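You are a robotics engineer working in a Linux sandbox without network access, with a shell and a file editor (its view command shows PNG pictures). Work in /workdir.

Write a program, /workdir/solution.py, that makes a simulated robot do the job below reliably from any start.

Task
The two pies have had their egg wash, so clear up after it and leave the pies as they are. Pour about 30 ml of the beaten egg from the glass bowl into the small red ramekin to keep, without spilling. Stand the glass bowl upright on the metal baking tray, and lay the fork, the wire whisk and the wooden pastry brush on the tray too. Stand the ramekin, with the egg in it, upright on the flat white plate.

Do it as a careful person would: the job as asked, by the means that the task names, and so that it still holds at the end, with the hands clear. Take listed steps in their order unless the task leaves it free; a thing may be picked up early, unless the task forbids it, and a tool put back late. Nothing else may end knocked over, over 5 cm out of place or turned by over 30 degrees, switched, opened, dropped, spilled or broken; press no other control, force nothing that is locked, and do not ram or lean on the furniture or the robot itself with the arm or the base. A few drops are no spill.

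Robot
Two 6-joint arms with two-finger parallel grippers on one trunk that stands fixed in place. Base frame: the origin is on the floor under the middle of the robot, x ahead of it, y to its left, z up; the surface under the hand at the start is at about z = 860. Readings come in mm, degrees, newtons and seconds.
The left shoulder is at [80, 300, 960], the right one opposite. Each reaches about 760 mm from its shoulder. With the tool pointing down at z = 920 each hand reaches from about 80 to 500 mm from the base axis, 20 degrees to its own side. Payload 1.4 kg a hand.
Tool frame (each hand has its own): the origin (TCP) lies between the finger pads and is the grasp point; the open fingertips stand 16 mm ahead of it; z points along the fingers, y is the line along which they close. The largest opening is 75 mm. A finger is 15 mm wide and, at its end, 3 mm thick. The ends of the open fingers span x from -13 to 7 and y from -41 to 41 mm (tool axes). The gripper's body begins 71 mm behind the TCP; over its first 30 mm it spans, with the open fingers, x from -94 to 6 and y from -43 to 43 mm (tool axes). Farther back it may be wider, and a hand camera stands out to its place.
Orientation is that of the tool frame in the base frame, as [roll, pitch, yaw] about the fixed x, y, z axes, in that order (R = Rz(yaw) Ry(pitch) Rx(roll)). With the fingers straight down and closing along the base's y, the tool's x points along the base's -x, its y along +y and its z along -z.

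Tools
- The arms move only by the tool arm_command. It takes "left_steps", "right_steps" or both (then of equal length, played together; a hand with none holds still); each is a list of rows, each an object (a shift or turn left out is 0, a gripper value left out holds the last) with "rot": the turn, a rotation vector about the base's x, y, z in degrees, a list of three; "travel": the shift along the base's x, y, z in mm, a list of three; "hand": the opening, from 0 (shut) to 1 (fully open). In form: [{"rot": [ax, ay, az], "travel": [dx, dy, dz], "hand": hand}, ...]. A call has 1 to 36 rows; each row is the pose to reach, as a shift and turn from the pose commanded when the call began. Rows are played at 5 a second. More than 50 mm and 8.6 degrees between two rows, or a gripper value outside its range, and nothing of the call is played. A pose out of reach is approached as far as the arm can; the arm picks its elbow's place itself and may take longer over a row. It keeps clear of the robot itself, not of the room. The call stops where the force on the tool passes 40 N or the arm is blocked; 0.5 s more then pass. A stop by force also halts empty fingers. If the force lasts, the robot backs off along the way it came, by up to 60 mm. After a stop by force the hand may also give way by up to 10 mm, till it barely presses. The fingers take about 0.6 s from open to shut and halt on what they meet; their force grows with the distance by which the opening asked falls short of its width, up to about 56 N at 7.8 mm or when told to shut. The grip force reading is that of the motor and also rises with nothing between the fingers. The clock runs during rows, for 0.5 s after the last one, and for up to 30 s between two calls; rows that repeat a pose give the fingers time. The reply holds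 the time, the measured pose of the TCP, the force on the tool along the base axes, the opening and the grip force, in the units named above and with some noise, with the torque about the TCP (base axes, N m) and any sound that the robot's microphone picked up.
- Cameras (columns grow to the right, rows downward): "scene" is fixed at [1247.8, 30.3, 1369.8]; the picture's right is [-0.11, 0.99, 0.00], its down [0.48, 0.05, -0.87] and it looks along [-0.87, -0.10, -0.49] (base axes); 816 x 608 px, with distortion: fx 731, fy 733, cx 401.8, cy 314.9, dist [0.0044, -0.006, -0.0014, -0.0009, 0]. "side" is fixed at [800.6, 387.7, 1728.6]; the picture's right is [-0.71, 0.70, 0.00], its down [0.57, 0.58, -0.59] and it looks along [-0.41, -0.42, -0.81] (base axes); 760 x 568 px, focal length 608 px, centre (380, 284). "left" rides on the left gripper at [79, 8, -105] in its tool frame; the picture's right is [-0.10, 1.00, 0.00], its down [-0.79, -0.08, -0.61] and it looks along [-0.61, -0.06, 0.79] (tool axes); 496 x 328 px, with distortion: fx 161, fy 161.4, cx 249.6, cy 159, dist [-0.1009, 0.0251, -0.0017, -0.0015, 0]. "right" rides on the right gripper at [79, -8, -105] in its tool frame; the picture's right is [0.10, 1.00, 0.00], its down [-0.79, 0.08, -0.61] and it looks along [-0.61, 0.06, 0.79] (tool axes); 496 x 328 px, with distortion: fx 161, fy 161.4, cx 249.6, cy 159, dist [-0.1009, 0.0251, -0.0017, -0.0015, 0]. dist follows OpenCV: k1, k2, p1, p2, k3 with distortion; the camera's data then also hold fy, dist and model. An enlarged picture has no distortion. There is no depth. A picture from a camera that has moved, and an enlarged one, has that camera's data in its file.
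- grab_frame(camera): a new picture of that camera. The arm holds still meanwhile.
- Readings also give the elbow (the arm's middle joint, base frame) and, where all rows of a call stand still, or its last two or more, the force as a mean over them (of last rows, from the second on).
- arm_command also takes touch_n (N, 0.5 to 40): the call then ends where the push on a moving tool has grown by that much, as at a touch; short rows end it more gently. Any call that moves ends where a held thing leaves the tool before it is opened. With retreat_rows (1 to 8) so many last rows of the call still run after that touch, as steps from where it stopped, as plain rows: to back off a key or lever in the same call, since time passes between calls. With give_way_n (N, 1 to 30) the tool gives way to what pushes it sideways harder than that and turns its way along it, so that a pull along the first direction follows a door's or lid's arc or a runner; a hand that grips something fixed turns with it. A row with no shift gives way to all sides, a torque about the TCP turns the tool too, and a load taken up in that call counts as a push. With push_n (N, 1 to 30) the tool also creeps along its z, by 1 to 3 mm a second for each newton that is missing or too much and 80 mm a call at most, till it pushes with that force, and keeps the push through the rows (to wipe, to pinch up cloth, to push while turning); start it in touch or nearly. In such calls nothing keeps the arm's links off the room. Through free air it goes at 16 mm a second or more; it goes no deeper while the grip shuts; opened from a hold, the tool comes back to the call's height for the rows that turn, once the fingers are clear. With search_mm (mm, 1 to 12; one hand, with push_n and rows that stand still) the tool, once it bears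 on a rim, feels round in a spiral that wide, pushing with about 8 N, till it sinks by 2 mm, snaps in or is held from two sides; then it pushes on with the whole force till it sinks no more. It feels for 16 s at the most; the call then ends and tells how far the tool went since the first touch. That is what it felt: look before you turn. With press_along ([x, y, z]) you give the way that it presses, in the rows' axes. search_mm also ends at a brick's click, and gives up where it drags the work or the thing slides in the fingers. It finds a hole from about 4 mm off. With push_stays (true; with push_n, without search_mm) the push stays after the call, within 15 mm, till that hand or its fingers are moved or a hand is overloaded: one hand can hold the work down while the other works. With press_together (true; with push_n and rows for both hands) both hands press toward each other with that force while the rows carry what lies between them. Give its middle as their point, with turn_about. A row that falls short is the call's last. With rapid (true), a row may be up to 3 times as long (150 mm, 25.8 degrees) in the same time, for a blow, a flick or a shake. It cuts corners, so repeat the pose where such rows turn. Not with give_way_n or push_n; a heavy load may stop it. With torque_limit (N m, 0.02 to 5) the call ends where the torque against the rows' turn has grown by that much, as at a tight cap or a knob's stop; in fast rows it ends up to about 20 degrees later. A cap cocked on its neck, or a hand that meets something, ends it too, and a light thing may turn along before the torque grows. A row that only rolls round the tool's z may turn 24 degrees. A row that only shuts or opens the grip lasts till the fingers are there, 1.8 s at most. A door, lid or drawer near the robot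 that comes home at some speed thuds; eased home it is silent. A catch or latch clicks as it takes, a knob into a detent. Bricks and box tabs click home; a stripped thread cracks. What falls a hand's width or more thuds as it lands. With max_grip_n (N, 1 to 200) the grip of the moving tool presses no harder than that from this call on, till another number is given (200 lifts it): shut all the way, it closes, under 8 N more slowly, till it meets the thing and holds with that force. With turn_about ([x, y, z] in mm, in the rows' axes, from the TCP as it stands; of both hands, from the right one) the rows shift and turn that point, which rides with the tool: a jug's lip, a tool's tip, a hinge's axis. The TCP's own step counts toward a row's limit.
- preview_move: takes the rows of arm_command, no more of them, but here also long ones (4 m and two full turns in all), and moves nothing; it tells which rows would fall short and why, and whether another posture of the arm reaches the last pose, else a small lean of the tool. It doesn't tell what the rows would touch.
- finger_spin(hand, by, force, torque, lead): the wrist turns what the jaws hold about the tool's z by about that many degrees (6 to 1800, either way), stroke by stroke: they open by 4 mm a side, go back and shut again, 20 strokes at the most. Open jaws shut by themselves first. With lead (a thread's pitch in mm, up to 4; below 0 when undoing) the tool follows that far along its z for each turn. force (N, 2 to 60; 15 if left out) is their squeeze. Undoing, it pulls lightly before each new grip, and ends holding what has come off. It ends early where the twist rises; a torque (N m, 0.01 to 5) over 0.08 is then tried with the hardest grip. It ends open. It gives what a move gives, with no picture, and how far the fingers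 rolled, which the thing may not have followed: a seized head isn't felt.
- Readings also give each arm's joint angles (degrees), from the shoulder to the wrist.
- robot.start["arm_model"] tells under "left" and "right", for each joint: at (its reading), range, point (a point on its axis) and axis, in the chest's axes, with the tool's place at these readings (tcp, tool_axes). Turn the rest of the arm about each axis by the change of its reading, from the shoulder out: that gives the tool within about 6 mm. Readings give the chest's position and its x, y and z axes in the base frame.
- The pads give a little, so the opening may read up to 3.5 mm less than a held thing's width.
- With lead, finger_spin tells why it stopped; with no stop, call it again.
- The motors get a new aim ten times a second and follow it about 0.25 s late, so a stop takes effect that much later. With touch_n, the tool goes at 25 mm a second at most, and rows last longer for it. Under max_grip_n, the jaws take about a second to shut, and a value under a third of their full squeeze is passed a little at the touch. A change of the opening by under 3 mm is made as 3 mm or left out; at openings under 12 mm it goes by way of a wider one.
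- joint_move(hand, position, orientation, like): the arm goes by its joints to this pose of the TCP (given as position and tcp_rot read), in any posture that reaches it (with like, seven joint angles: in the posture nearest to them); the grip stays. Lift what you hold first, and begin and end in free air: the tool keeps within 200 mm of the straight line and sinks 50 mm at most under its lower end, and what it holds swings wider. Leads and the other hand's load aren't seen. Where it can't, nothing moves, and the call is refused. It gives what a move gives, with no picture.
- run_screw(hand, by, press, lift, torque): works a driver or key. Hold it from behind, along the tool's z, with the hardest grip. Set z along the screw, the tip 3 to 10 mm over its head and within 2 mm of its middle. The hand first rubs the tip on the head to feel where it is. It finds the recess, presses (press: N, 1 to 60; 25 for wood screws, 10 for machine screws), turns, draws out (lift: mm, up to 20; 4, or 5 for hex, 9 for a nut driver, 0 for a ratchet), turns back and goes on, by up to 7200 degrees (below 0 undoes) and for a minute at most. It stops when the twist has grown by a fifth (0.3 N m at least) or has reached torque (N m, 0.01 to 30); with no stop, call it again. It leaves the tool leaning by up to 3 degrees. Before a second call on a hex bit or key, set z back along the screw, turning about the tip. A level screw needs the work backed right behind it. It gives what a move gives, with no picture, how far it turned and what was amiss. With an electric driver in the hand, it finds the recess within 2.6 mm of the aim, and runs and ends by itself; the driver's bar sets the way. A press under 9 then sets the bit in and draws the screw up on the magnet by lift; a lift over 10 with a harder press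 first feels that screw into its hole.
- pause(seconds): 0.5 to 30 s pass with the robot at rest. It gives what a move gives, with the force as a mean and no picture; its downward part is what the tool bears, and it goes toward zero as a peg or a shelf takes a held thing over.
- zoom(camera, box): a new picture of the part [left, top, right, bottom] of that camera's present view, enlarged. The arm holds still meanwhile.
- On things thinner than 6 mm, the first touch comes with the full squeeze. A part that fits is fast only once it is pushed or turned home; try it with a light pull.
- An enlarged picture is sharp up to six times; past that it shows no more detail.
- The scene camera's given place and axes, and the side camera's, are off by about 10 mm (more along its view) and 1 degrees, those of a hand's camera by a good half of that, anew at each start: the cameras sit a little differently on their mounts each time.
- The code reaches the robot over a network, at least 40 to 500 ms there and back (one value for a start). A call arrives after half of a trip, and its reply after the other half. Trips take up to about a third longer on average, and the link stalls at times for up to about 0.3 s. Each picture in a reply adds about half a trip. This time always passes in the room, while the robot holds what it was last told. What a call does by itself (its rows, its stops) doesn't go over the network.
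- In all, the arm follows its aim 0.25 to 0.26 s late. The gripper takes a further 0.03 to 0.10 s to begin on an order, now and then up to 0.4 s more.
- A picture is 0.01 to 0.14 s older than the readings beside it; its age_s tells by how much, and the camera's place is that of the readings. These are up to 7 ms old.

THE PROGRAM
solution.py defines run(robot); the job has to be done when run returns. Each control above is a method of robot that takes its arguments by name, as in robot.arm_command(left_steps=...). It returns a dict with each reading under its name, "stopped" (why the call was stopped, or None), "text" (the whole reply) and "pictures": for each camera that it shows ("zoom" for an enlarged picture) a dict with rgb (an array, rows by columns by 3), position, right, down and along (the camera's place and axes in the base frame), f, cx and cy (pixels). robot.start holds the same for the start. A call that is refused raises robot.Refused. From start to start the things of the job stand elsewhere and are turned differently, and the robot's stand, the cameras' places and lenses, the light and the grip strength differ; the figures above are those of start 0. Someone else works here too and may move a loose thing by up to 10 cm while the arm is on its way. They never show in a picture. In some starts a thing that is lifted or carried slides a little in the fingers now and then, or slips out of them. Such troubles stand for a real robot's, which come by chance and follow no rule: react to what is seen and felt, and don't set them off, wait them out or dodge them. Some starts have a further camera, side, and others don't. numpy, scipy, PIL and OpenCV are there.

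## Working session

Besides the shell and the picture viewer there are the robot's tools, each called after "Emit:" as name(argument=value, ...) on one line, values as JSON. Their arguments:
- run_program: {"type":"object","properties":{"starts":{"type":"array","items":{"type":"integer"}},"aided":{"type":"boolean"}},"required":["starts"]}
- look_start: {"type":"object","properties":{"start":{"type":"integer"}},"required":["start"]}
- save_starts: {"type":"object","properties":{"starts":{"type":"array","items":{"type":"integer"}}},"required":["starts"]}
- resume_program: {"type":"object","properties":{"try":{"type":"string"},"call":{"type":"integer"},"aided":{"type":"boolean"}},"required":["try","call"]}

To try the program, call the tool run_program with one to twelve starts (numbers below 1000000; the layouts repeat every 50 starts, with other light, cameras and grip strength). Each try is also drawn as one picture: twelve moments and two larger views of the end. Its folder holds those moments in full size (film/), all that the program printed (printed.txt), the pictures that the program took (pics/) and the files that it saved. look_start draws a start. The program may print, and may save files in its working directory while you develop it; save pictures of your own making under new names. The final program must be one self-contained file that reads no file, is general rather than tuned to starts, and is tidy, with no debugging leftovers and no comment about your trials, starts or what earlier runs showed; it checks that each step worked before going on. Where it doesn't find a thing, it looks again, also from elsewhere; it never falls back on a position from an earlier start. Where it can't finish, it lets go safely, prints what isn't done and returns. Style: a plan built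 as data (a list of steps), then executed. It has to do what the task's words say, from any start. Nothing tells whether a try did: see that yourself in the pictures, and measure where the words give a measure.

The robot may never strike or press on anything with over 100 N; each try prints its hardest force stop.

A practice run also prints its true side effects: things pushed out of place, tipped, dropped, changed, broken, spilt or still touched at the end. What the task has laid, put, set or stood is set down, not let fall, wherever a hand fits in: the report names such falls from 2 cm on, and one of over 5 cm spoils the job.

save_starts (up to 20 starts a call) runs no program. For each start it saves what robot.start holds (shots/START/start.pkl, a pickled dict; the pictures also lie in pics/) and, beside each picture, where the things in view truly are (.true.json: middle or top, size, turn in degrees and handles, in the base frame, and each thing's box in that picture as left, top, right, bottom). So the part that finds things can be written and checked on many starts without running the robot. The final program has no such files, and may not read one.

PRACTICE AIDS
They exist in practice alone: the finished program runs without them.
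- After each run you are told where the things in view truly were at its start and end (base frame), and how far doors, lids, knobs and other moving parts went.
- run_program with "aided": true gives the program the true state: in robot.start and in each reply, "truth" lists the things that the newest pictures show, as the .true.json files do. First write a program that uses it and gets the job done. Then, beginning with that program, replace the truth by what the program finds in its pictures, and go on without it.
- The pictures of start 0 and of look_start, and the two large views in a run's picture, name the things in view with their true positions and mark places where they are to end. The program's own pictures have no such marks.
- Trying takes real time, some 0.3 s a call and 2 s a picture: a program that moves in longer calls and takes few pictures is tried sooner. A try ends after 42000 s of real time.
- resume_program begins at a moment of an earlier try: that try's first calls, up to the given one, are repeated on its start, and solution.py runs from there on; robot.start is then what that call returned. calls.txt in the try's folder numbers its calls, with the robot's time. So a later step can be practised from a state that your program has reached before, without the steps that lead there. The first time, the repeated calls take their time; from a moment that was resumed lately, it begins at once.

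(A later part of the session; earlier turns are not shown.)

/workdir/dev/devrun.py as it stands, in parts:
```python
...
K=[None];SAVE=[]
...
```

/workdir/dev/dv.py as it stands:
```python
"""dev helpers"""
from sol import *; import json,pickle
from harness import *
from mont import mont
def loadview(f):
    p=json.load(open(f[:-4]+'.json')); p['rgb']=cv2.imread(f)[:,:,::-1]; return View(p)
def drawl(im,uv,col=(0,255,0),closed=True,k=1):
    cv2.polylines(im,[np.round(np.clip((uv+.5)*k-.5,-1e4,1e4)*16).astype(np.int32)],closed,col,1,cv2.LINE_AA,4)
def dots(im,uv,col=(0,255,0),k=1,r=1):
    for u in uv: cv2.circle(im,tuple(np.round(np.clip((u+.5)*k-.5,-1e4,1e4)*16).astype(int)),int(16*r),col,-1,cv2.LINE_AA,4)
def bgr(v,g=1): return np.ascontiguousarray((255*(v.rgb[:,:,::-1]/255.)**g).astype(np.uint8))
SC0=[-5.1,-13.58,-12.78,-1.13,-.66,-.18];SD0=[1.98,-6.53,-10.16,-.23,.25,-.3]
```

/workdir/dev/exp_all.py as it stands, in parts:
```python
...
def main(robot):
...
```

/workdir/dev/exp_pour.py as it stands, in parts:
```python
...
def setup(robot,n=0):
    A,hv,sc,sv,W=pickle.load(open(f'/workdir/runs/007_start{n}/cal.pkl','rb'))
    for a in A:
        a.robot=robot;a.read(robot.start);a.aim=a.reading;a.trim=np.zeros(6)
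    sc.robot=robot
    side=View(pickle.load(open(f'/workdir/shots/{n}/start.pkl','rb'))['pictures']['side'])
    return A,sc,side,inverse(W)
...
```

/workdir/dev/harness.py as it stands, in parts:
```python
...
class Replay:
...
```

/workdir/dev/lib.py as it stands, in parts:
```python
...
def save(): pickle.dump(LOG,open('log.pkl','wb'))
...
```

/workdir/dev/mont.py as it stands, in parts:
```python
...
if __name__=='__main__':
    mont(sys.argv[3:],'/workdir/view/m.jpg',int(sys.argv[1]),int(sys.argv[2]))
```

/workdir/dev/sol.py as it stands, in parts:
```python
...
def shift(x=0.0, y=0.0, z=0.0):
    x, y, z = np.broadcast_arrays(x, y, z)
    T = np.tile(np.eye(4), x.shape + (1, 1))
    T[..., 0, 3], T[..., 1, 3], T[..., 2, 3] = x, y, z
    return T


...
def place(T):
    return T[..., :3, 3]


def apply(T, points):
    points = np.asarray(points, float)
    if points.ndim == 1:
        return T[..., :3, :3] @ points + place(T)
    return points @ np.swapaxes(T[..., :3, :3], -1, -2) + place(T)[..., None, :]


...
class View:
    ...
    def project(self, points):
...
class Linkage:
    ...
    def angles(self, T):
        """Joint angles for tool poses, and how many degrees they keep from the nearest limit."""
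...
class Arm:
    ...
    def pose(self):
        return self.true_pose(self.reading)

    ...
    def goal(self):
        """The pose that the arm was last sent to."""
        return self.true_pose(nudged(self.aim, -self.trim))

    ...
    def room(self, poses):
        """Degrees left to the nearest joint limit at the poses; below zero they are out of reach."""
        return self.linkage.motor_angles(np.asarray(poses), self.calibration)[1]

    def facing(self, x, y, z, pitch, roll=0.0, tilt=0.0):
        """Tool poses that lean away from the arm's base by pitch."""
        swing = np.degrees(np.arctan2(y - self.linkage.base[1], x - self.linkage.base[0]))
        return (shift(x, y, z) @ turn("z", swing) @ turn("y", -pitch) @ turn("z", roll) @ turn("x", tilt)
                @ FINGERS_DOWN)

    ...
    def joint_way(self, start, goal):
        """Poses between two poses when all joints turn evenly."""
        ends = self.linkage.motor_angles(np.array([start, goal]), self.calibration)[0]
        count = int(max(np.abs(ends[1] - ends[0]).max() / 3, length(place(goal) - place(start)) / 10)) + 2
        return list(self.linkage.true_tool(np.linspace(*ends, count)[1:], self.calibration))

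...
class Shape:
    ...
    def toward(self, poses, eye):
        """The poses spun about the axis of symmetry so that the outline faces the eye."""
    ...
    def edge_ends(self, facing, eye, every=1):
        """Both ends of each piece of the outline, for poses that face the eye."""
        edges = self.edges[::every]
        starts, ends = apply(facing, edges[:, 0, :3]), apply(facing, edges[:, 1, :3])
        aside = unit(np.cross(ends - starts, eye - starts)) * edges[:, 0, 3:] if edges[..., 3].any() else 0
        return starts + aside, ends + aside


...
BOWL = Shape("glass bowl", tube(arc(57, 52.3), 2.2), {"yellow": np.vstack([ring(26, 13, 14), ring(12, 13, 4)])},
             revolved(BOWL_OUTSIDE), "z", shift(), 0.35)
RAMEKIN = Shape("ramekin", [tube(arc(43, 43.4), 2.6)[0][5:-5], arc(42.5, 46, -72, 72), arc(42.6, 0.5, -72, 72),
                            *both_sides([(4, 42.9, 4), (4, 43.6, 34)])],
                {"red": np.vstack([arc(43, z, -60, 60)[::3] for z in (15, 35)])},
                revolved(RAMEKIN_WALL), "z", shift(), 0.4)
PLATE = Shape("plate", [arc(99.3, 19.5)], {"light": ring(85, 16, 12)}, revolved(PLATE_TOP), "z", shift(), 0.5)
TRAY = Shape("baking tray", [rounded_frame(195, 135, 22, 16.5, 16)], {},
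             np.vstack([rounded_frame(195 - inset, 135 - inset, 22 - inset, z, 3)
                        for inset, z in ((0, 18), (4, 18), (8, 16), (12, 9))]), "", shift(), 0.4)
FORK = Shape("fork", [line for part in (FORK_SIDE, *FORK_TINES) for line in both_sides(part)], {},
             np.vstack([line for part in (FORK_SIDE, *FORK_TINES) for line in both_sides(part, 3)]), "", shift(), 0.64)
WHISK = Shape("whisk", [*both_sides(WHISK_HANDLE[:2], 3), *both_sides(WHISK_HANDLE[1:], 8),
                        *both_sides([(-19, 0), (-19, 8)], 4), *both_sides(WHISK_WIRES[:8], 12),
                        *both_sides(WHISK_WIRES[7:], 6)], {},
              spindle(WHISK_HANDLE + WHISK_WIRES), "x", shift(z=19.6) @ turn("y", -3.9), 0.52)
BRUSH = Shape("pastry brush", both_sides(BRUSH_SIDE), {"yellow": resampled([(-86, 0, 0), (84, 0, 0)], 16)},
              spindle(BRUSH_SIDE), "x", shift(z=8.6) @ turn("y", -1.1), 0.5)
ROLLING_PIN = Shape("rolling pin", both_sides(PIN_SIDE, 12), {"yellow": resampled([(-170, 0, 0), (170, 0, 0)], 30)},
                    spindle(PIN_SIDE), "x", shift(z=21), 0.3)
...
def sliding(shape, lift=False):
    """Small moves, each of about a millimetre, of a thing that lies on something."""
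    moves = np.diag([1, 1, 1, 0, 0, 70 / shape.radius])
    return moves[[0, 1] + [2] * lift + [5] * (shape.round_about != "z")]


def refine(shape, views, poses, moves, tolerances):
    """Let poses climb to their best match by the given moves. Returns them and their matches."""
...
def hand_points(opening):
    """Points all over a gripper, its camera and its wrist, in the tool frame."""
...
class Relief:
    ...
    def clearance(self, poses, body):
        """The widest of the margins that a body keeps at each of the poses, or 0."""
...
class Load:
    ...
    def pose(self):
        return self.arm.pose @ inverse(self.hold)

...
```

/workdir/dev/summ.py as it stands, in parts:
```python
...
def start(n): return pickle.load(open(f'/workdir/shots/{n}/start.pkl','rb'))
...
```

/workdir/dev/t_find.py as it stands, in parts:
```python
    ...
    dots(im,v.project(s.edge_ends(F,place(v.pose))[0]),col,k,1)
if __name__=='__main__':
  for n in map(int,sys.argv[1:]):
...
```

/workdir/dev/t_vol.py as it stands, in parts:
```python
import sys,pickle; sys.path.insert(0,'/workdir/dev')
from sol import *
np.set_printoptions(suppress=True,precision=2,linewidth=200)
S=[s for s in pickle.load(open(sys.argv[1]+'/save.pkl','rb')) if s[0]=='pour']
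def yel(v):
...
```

View /workdir/view/m.png

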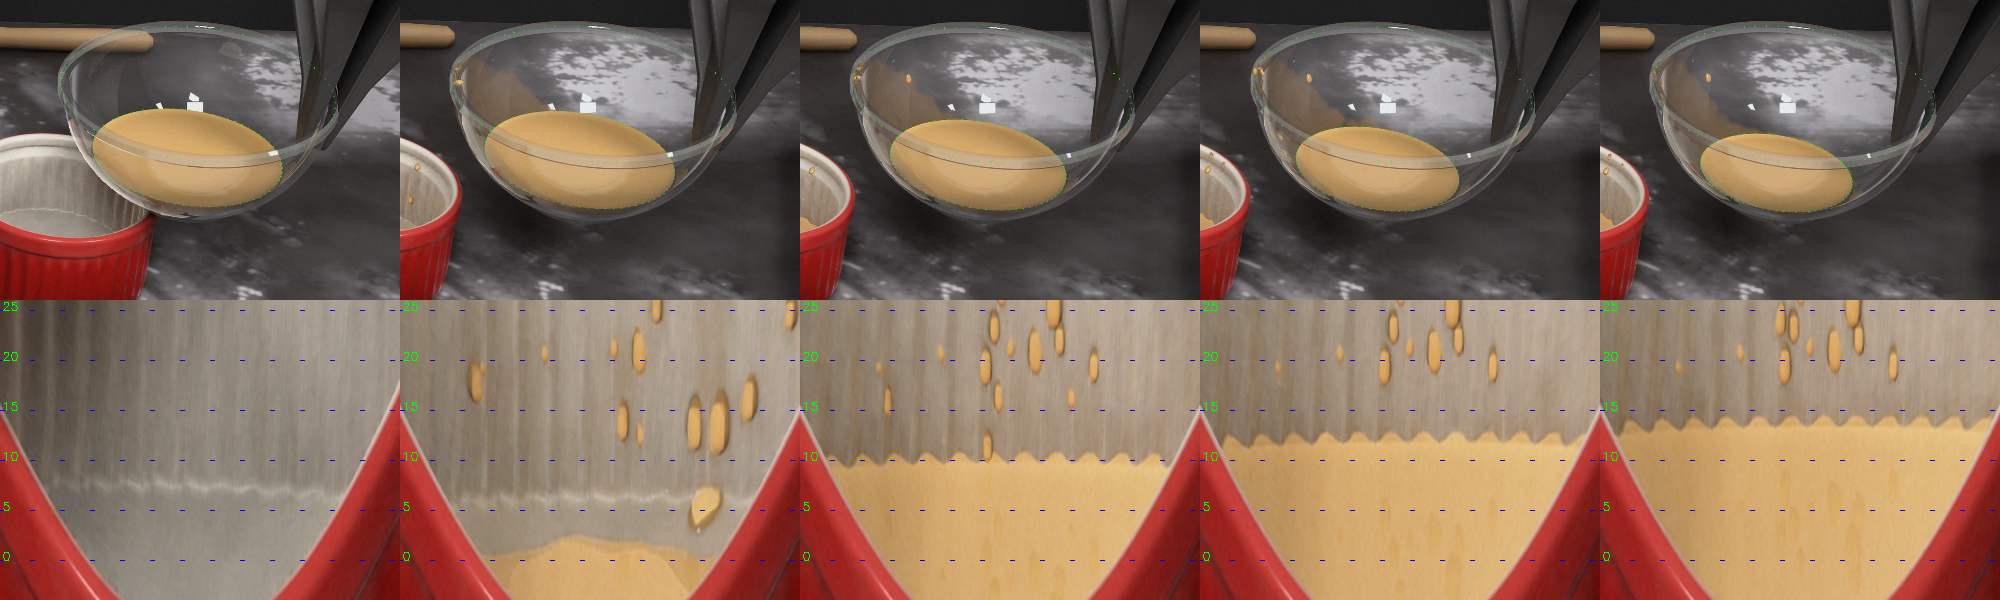

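```bash
cd /workdir && sed -n 1,40p dev/t_find.py; cat > dev/t_srch.py <<'P'
import sys,pickle; sys.path.insert(0,'/workdir/dev')
from sol import *
SH={s.name:s for s in (BOWL,RAMEKIN,PLATE,TRAY,FORK,WHISK,BRUSH,ROLLING_PIN)}
def tile(v,shape,P,txt,W=500,H=400,crop=True):
    im=np.clip(v.rgb,0,255).astype(np.uint8)[...,::-1].copy()
    im=(255*(im/255.)**.75).astype(np.uint8)
    im[v.clear==0]=im[v.clear==0]//2+np.array([60,0,0],np.uint8)
    px=v.project(apply(P[0],shape.body));lo,hi=px.min(0),px.max(0);c=(lo+hi)/2
    k=min(W/(hi[0]-lo[0]),H/(hi[1]-lo[1]))/1.25
    if not crop: c=v.size/2;k=min(W/v.size[0],H/v.size[1])
    M=np.array([[k,0,W/2-k*c[0]],[0,k,H/2-k*c[1]]]);im=cv2.warpAffine(cv2.GaussianBlur(im,(0,0),max(.3,.4/k)),M,(W,H))
    for T,col in list(zip(P,[(0,255,0),(0,0,255)]))[:1]:
        a,b=shape.edge_ends(shape.toward(T,place(v.pose)),place(v.pose))
        for p in v.project((a+b)/2)*k+M[:,2]: cv2.circle(im,tuple(np.round(p).astype(int)),1,col,-1)
    cv2.putText(im,txt,(4,16),0,.5,(0,255,255),1);return im
def sheet(ims,n=4,f='/workdir/view/m.jpg'):
    ims=list(ims);n=min(n,len(ims))
    while len(ims)%n: ims.append(np.zeros_like(ims[0]))
    cv2.imwrite(f,np.vstack([np.hstack(ims[i:i+n]) for i in range(0,len(ims),n)]))
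if __name__=='__main__':
    ims=[]
    for arg in sys.argv[1:]:
        run,calls=arg.split(':');calls=calls.split(',')
        for s in pickle.load(open('/workdir/runs/'+run+'/save.pkl','rb')):
            if s[0] in('search','held') and (str(s[1]) in calls or f'{s[1]}{s[2][:2]}' in calls):
                for v in s[3]: ims.append(tile(v,SH[s[2]],s[5],f'{run} {s[1]} {s[2]} {np.round(s[6],2)}'))
    sheet(ims)
P
python3 dev/t_srch.py 012_start0:256,263,272
cat > dev/t_replay.py <<'P'
import sys,os,importlib; sys.path.insert(0,'/workdir/dev')
from devrun import *
def replay(run,mod):
    m=importlib.import_module(mod);r=Replay('/workdir/runs/'+run)
    try: m.main(r)
    except Exception as e: print('ended',r.i,repr(e))
    return K[0]
P
python3 - <<'P'
import sys; sys.path.insert(0,'/workdir/dev')
from t_replay import *
k=replay('012_start0','exp_all');arm=k.arms[1];start=arm.goal;goal=arm.facing(190, arm.side * 380, 1060, 30)
body,relief=hand_points(arm.opening),k.relief(arm)
print(place(start),arm.linkage.angles(start))
for z in min(start[2, 3], goal[2, 3]) + np.arange(0, 170, 12):
    ends = [shift(z=max(z - pose[2, 3], 0)) @ pose for pose in (start, goal)]
    across = np.array(arm.joint_way(*ends))
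    across[:, 2, 3] = np.linspace(ends[0][2, 3], ends[1][2, 3], len(across) + 1)[1:]
    print(z,arm.room(across).min(),relief.clearance(across,body))
print(k.shunned.min(0),k.shunned[k.shunned[:,2]>1000].max(0))
P
```

```text
from dv import *; from summ import truth; import sys,time
NAMES={BOWL:'glass bowl',RAMEKIN:'ramekin',PLATE:'side plate',TRAY:'baking tray',FORK:'fork',WHISK:'whisk',BRUSH:'pastry brush'}
np.set_printoptions(precision=2)
def draw(im,v,s,P,col=(0,255,0),k=1):
    F=s.toward(P,place(v.pose))
    dots(im,v.project(s.edge_ends(F,place(v.pose))[0]),col,k,1)
if __name__=='__main__':
  for n in map(int,sys.argv[1:]):
    A,hv,sc,sv,W=pickle.load(open(f'../runs/007_start{n}/cal.pkl','rb'));T=truth(n)
    full=sc.lens
    ims=None
    for s,nm in NAMES.items():
        t=time.time()
        views=[hv[0][1],hv[1][1]]+([full] if s in(BOWL,RAMEKIN,PLATE,TRAY) else [])
        if ims is None: ims=[cv2.resize(bgr(v,.7),None,fx=2,fy=2) for v in views]
        spots=(Grid((260,-450),(560,350),5) if s in (FORK,WHISK,BRUSH) else Grid((450,-350),(800,50),5) if s is TRAY else Grid((260,-400),(900,450),5)).points(860).reshape(-1,3)
        P,sc_=search(s,views,spots)
        Q=W@P[0]
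        print(n,nm,(place(Q)-T[nm]['centre'])[:2],round((heading(Q[:3,0])-T[nm]['yaw']+180)%360-180,1) if s.round_about!='z' else '',sc_,round(time.time()-t,1))
        for im,v in zip(ims,views): draw(im,v,s,P[0],k=2)
    mont(ims,f'../view/f{n}.jpg',2,992)
ended 289 Failure('the right hand has no free way')
[ 556.6 -218.7  951.7] (array([  8.4,  54.3,  30.8,  79.5,  78.8, -35.2]), np.float64(4.538342917495877))
951.7361530001618 12.098520149254142 [ 6  6  6  6  6 12  6  0  0  0  0  0  0  0  0  0  6 18 18 18 18 18 18 18 18 18 18 18 18 18 18 18 18 18 18 18 18 18 18 18 18 18]
963.7361530001618 10.503198130421053 [ 6  6  6  6  6 12  6  3  0  0  0  0  0  0  0  0  6 18 18 18 18 18 18 18 18 18 18 18 18 18 18 18 18 18 18 18 18 18 18 18 18 18]
975.7361530001618 7.67650781727111 [ 6  6  6  6 12 12 12  6  0  0  0  0  0  0  0  6 12 18 18 18 18 18 18 18 18 18 18 18 18 18 18 18 18 18 18 18 18 18 18 18 18]
987.7361530001618 3.3625424043214753 [12  6 12 12 18 18 12  6  0  0  0  0  0  0  0  3 12 18 18 18 18 18 18 18 18 18 18 18 18 18 18 18 18 18 18 18 18 18 18 18 18]
999.7361530001618 1.2283902026666151 [18 18 18 18 18 18 12  6  6  3  0  0  0  0  0  6 12 18 18 18 18 18 18 18 18 18 18 18 18 18 18 18 18 18 18 18 18 18 18 18 18]
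1011.7361530001618 -2.2171767753063705 [18 18 18 18 18 18 18 12  6  6  0  0  0  0  3 12 18 18 18 18 18 18 18 18 18 18 18 18 18 18 18 18 18 18 18 18 18 18 18 18 18]
1023.7361530001618 -6.152387026306627 [18 18 18 18 18 18 18 18 12  6  3  0  3  0  6 18 18 18 18 18 18 18 18 18 18 18 18 18 18 18 18 18 18 18 18 18 18 18 18 18 18]
1035.7361530001617 -7.543925184439871 [18 18 18 18 18 18 18 18 12 12  6  3  3  6 12 18 18 18 18 18 18 18 18 18 18 18 18 18 18 18 18 18 18 18 18 18 18 18 18 18 18]
1047.7361530001617 -9.041881495116101 [18 18 18 18 18 18 18 18 18 12  6  6  6 12 18 18 18 18 18 18 18 18 18 18 18 18 18 18 18 18 18 18 18 18 18 18 18 18 18 18 18]
1059.7361530001617 -10.52118927763911 [18 18 18 18 18 18 18 18 18 18  6  6 12 18 18 18 18 18 18 18 18 18 18 18 18 18 18 18 18 18 18 18 18 18 18 18 18 18 18 18 18]
1071.7361530001617 -11.898264245037694 [18 18 18 18 18 18 18 18 18 18 12 12 18 18 18 18 18 18 18 18 18 18 18 18 18 18 18 18 18 18 18 18 18 18 18 18 18 18 18 18 18]
1083.7361530001617 -13.433428132879541 [18 18 18 18 18 18 18 18 18 18 18 18 18 18 18 18 18 18 18 18 18 18 18 18 18 18 18 18 18 18 18 18 18 18 18 18 18 18 18 18 18]
1095.7361530001617 -14.9771203076957 [18 18 18 18 18 18 18 18 18 18 18 18 18 18 18 18 18 18 18 18 18 18 18 18 18 18 18 18 18 18 18 18 18 18 18 18 18 18 18 18 18]
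1107.7361530001617 -16.519583632235324 [18 18 18 18 18 18 18 18 18 18 18 18 18 18 18 18 18 18 18 18 18 18 18 18 18 18 18 18 18 18 18 18 18 18 18 18 18 18 18 18 18]
1119.7361530001617 -18.346314472083577 [18 18 18 18 18 18 18 18 18 18 18 18 18 18 18 18 18 18 18 18 18 18 18 18 18 18 18 18 18 18 18 18 18 18 18 18 18 18 18 18 18]
[ 468. -800.  910.] [1098. -347. 1040.]
```

View /workdir/view/m.jpg

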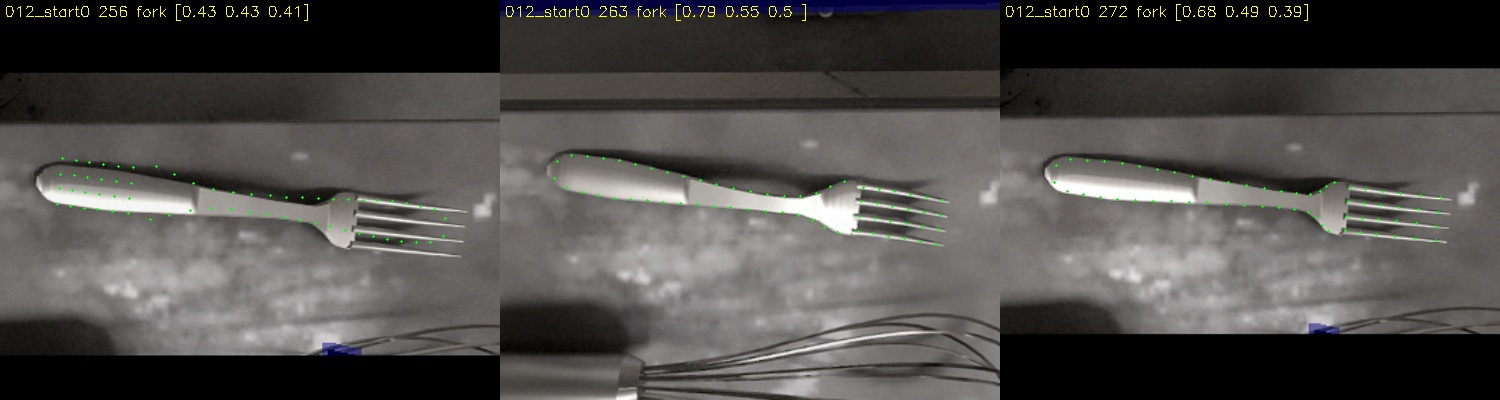

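```bash
cd /workdir && python3 - <<'P'
import sys; sys.path.insert(0,'/workdir/dev')
from harness import *
st,rec=pickle.load(open('runs/012_start0/rec.pkl','rb'))
ims=[]
for i in list(range(249,257))+list(range(267,273)):
    n,kw,r=rec[i];p=r['pictures'].get('zoom')
    print(i,n,kw.get('box'),r.get('clock'),r.get('right_position'),r.get('right_tcp_rot'),r.get('right_joint angles'),p and (p['position'],p.get('age_s')))
    if p: ims.append(cv2.resize(cv2.imdecode(p['rgb'],1)[...,::-1],(496,328)))
from t_srch import sheet
sheet(ims,3)
P
```

```text
249 arm_command None 305.6 [315.1, -162.6, 951.9] [-175.8, 20.1, -96.2] [27.0, -4.1, 0.0, 114.4, 54.8, 75.8, -54.1] None
250 arm_command None 306.7 [317.9, -159.9, 955.0] [-175.2, 20.5, -95.1] [27.2, -3.9, 0.0, 113.6, 54.9, 75.5, -54.9] None
251 arm_command None 307.8 [317.6, -159.4, 955.4] [-175.2, 20.5, -95.0] [27.3, -3.9, 0.0, 113.6, 54.9, 75.5, -54.8] None
252 arm_command None 308.8 [316.9, -157.9, 955.2] [-175.3, 20.7, -94.8] [27.5, -4.0, 0.0, 113.6, 54.8, 75.3, -54.8] None
253 arm_command None 309.9 [316.8, -158.1, 955.1] [-175.3, 20.7, -94.9] [27.5, -4.0, 0.0, 113.7, 54.8, 75.3, -54.8] None
254 zoom [156, 16, 335, 134] None None None None (array([ 306.5, -268. , 1025.6]), 0.024)
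255 zoom [205, 122, 295, 182] None None None None (array([ 306.5, -268. , 1025.6]), 0.05)
256 arm_command None 314.2 [353.8, -96.3, 1044.6] [172.1, 10.9, 175.0] [30.6, 16.4, 0.0, 70.4, 79.8, 89.9, 34.9] None
267 arm_command None 329.9 [315.4, -161.7, 952.7] [-175.7, 20.2, -95.9] [27.1, -4.1, 0.0, 114.3, 54.8, 75.7, -54.4] None
268 arm_command None 331.0 [315.6, -160.6, 953.7] [-175.5, 20.3, -95.5] [27.3, -4.1, 0.0, 114.1, 54.8, 75.7, -54.5] None
269 arm_command None 332.1 [316.2, -158.7, 954.4] [-175.2, 20.4, -95.0] [27.6, -4.0, 0.0, 113.9, 54.7, 75.7, -54.6] None
270 zoom [156, 18, 333, 135] None None None None (array([ 306.2, -268.2, 1025.5]), 0.051)
271 zoom [205, 124, 294, 183] None None None None (array([ 306.2, -268.2, 1025.5]), 0.024)
272 arm_command None 334.4 [319.8, -156.0, 944.2] [-174.9, 20.9, -93.9] [27.5, -3.1, 0.0, 115.5, 51.9, 75.1, -55.5] None
```

View /workdir/view/m.jpg

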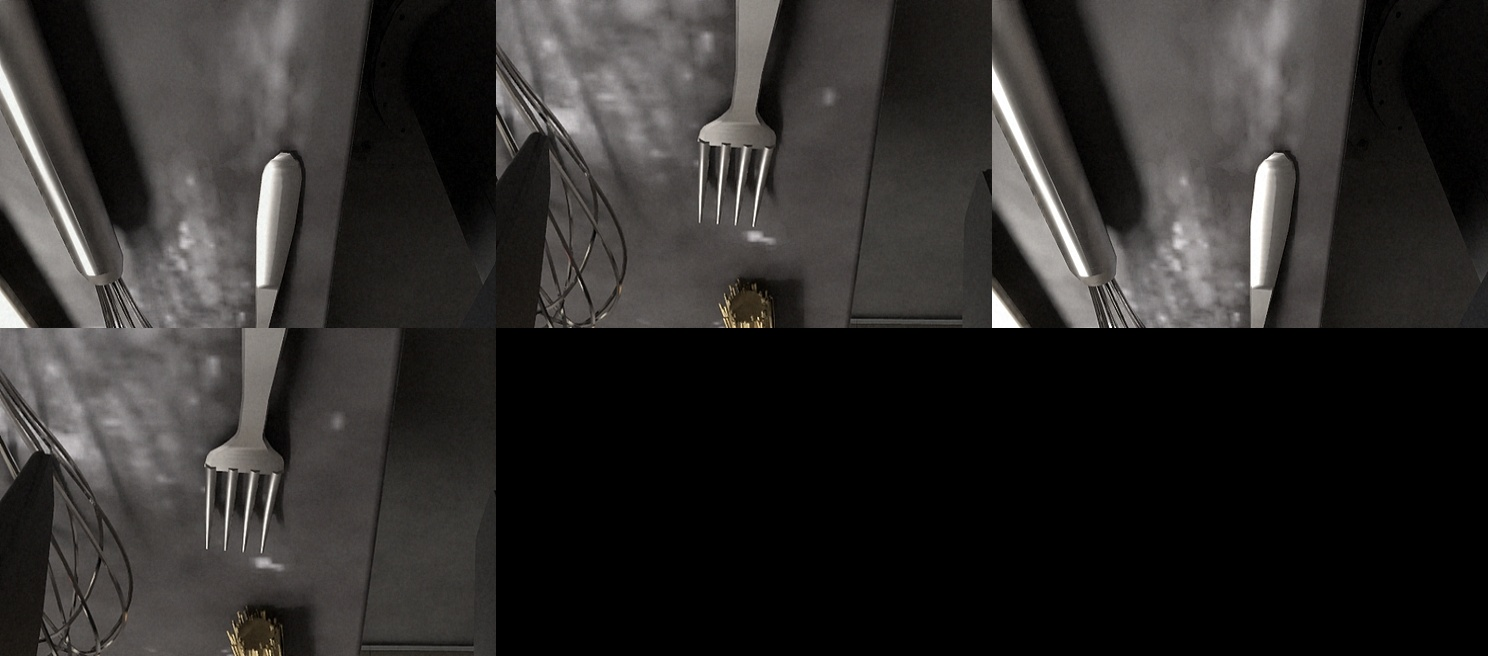

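```bash
cd /workdir && python3 - <<'P'
import sys; sys.path.insert(0,'/workdir/dev')
from t_srch import *
S={s[1]:s for s in pickle.load(open('runs/012_start0/save.pkl','rb')) if s[0]=='search'}
a,b=S[256],S[272]
print(refine(FORK,a[3],b[5][:1],sliding(FORK),[1.5,.7]))
print(refine(FORK,a[3],b[5][:1],sliding(FORK,True),[1.5,.7]))
print(refine(FORK,b[3],b[5][:1],sliding(FORK,True),[1.5,.7]))
ims=[s[3][0].rgb[:190,:430] for s in (a,b)];print([s[3][0].rgb.shape for s in (a,b)])
cv2.imwrite('view/m.jpg',cv2.resize(np.vstack(ims),None,fx=2.5,fy=2.5))
P
```

```text
(array([[[ 1.21612203e-01, -9.92577691e-01,  0.00000000e+00,
          3.15375000e+02],
        [ 9.92577691e-01,  1.21612203e-01,  0.00000000e+00,
         -1.19575000e+02],
        [ 0.00000000e+00,  0.00000000e+00,  1.00000000e+00,
          8.60000000e+02],
        [ 0.00000000e+00,  0.00000000e+00,  0.00000000e+00,
          1.00000000e+00]]]), array([0.67502886]))
(array([[[ 1.24108301e-01, -9.92268678e-01,  0.00000000e+00,
          3.15375000e+02],
        [ 9.92268678e-01,  1.24108301e-01,  0.00000000e+00,
         -1.23400000e+02],
        [ 0.00000000e+00,  0.00000000e+00,  1.00000000e+00,
          8.64475000e+02],
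        [ 0.00000000e+00,  0.00000000e+00,  0.00000000e+00,
          1.00000000e+00]]]), array([0.70740602]))
(array([[[ 1.21612203e-01, -9.92577691e-01,  0.00000000e+00,
          3.15375000e+02],
        [ 9.92577691e-01,  1.21612203e-01,  0.00000000e+00,
         -1.25325000e+02],
        [ 0.00000000e+00,  0.00000000e+00,  1.00000000e+00,
          8.64800000e+02],
        [ 0.00000000e+00,  0.00000000e+00,  0.00000000e+00,
          1.00000000e+00]]]), array([0.76190291]))
[(200, 433, 3), (199, 433, 3)]
```

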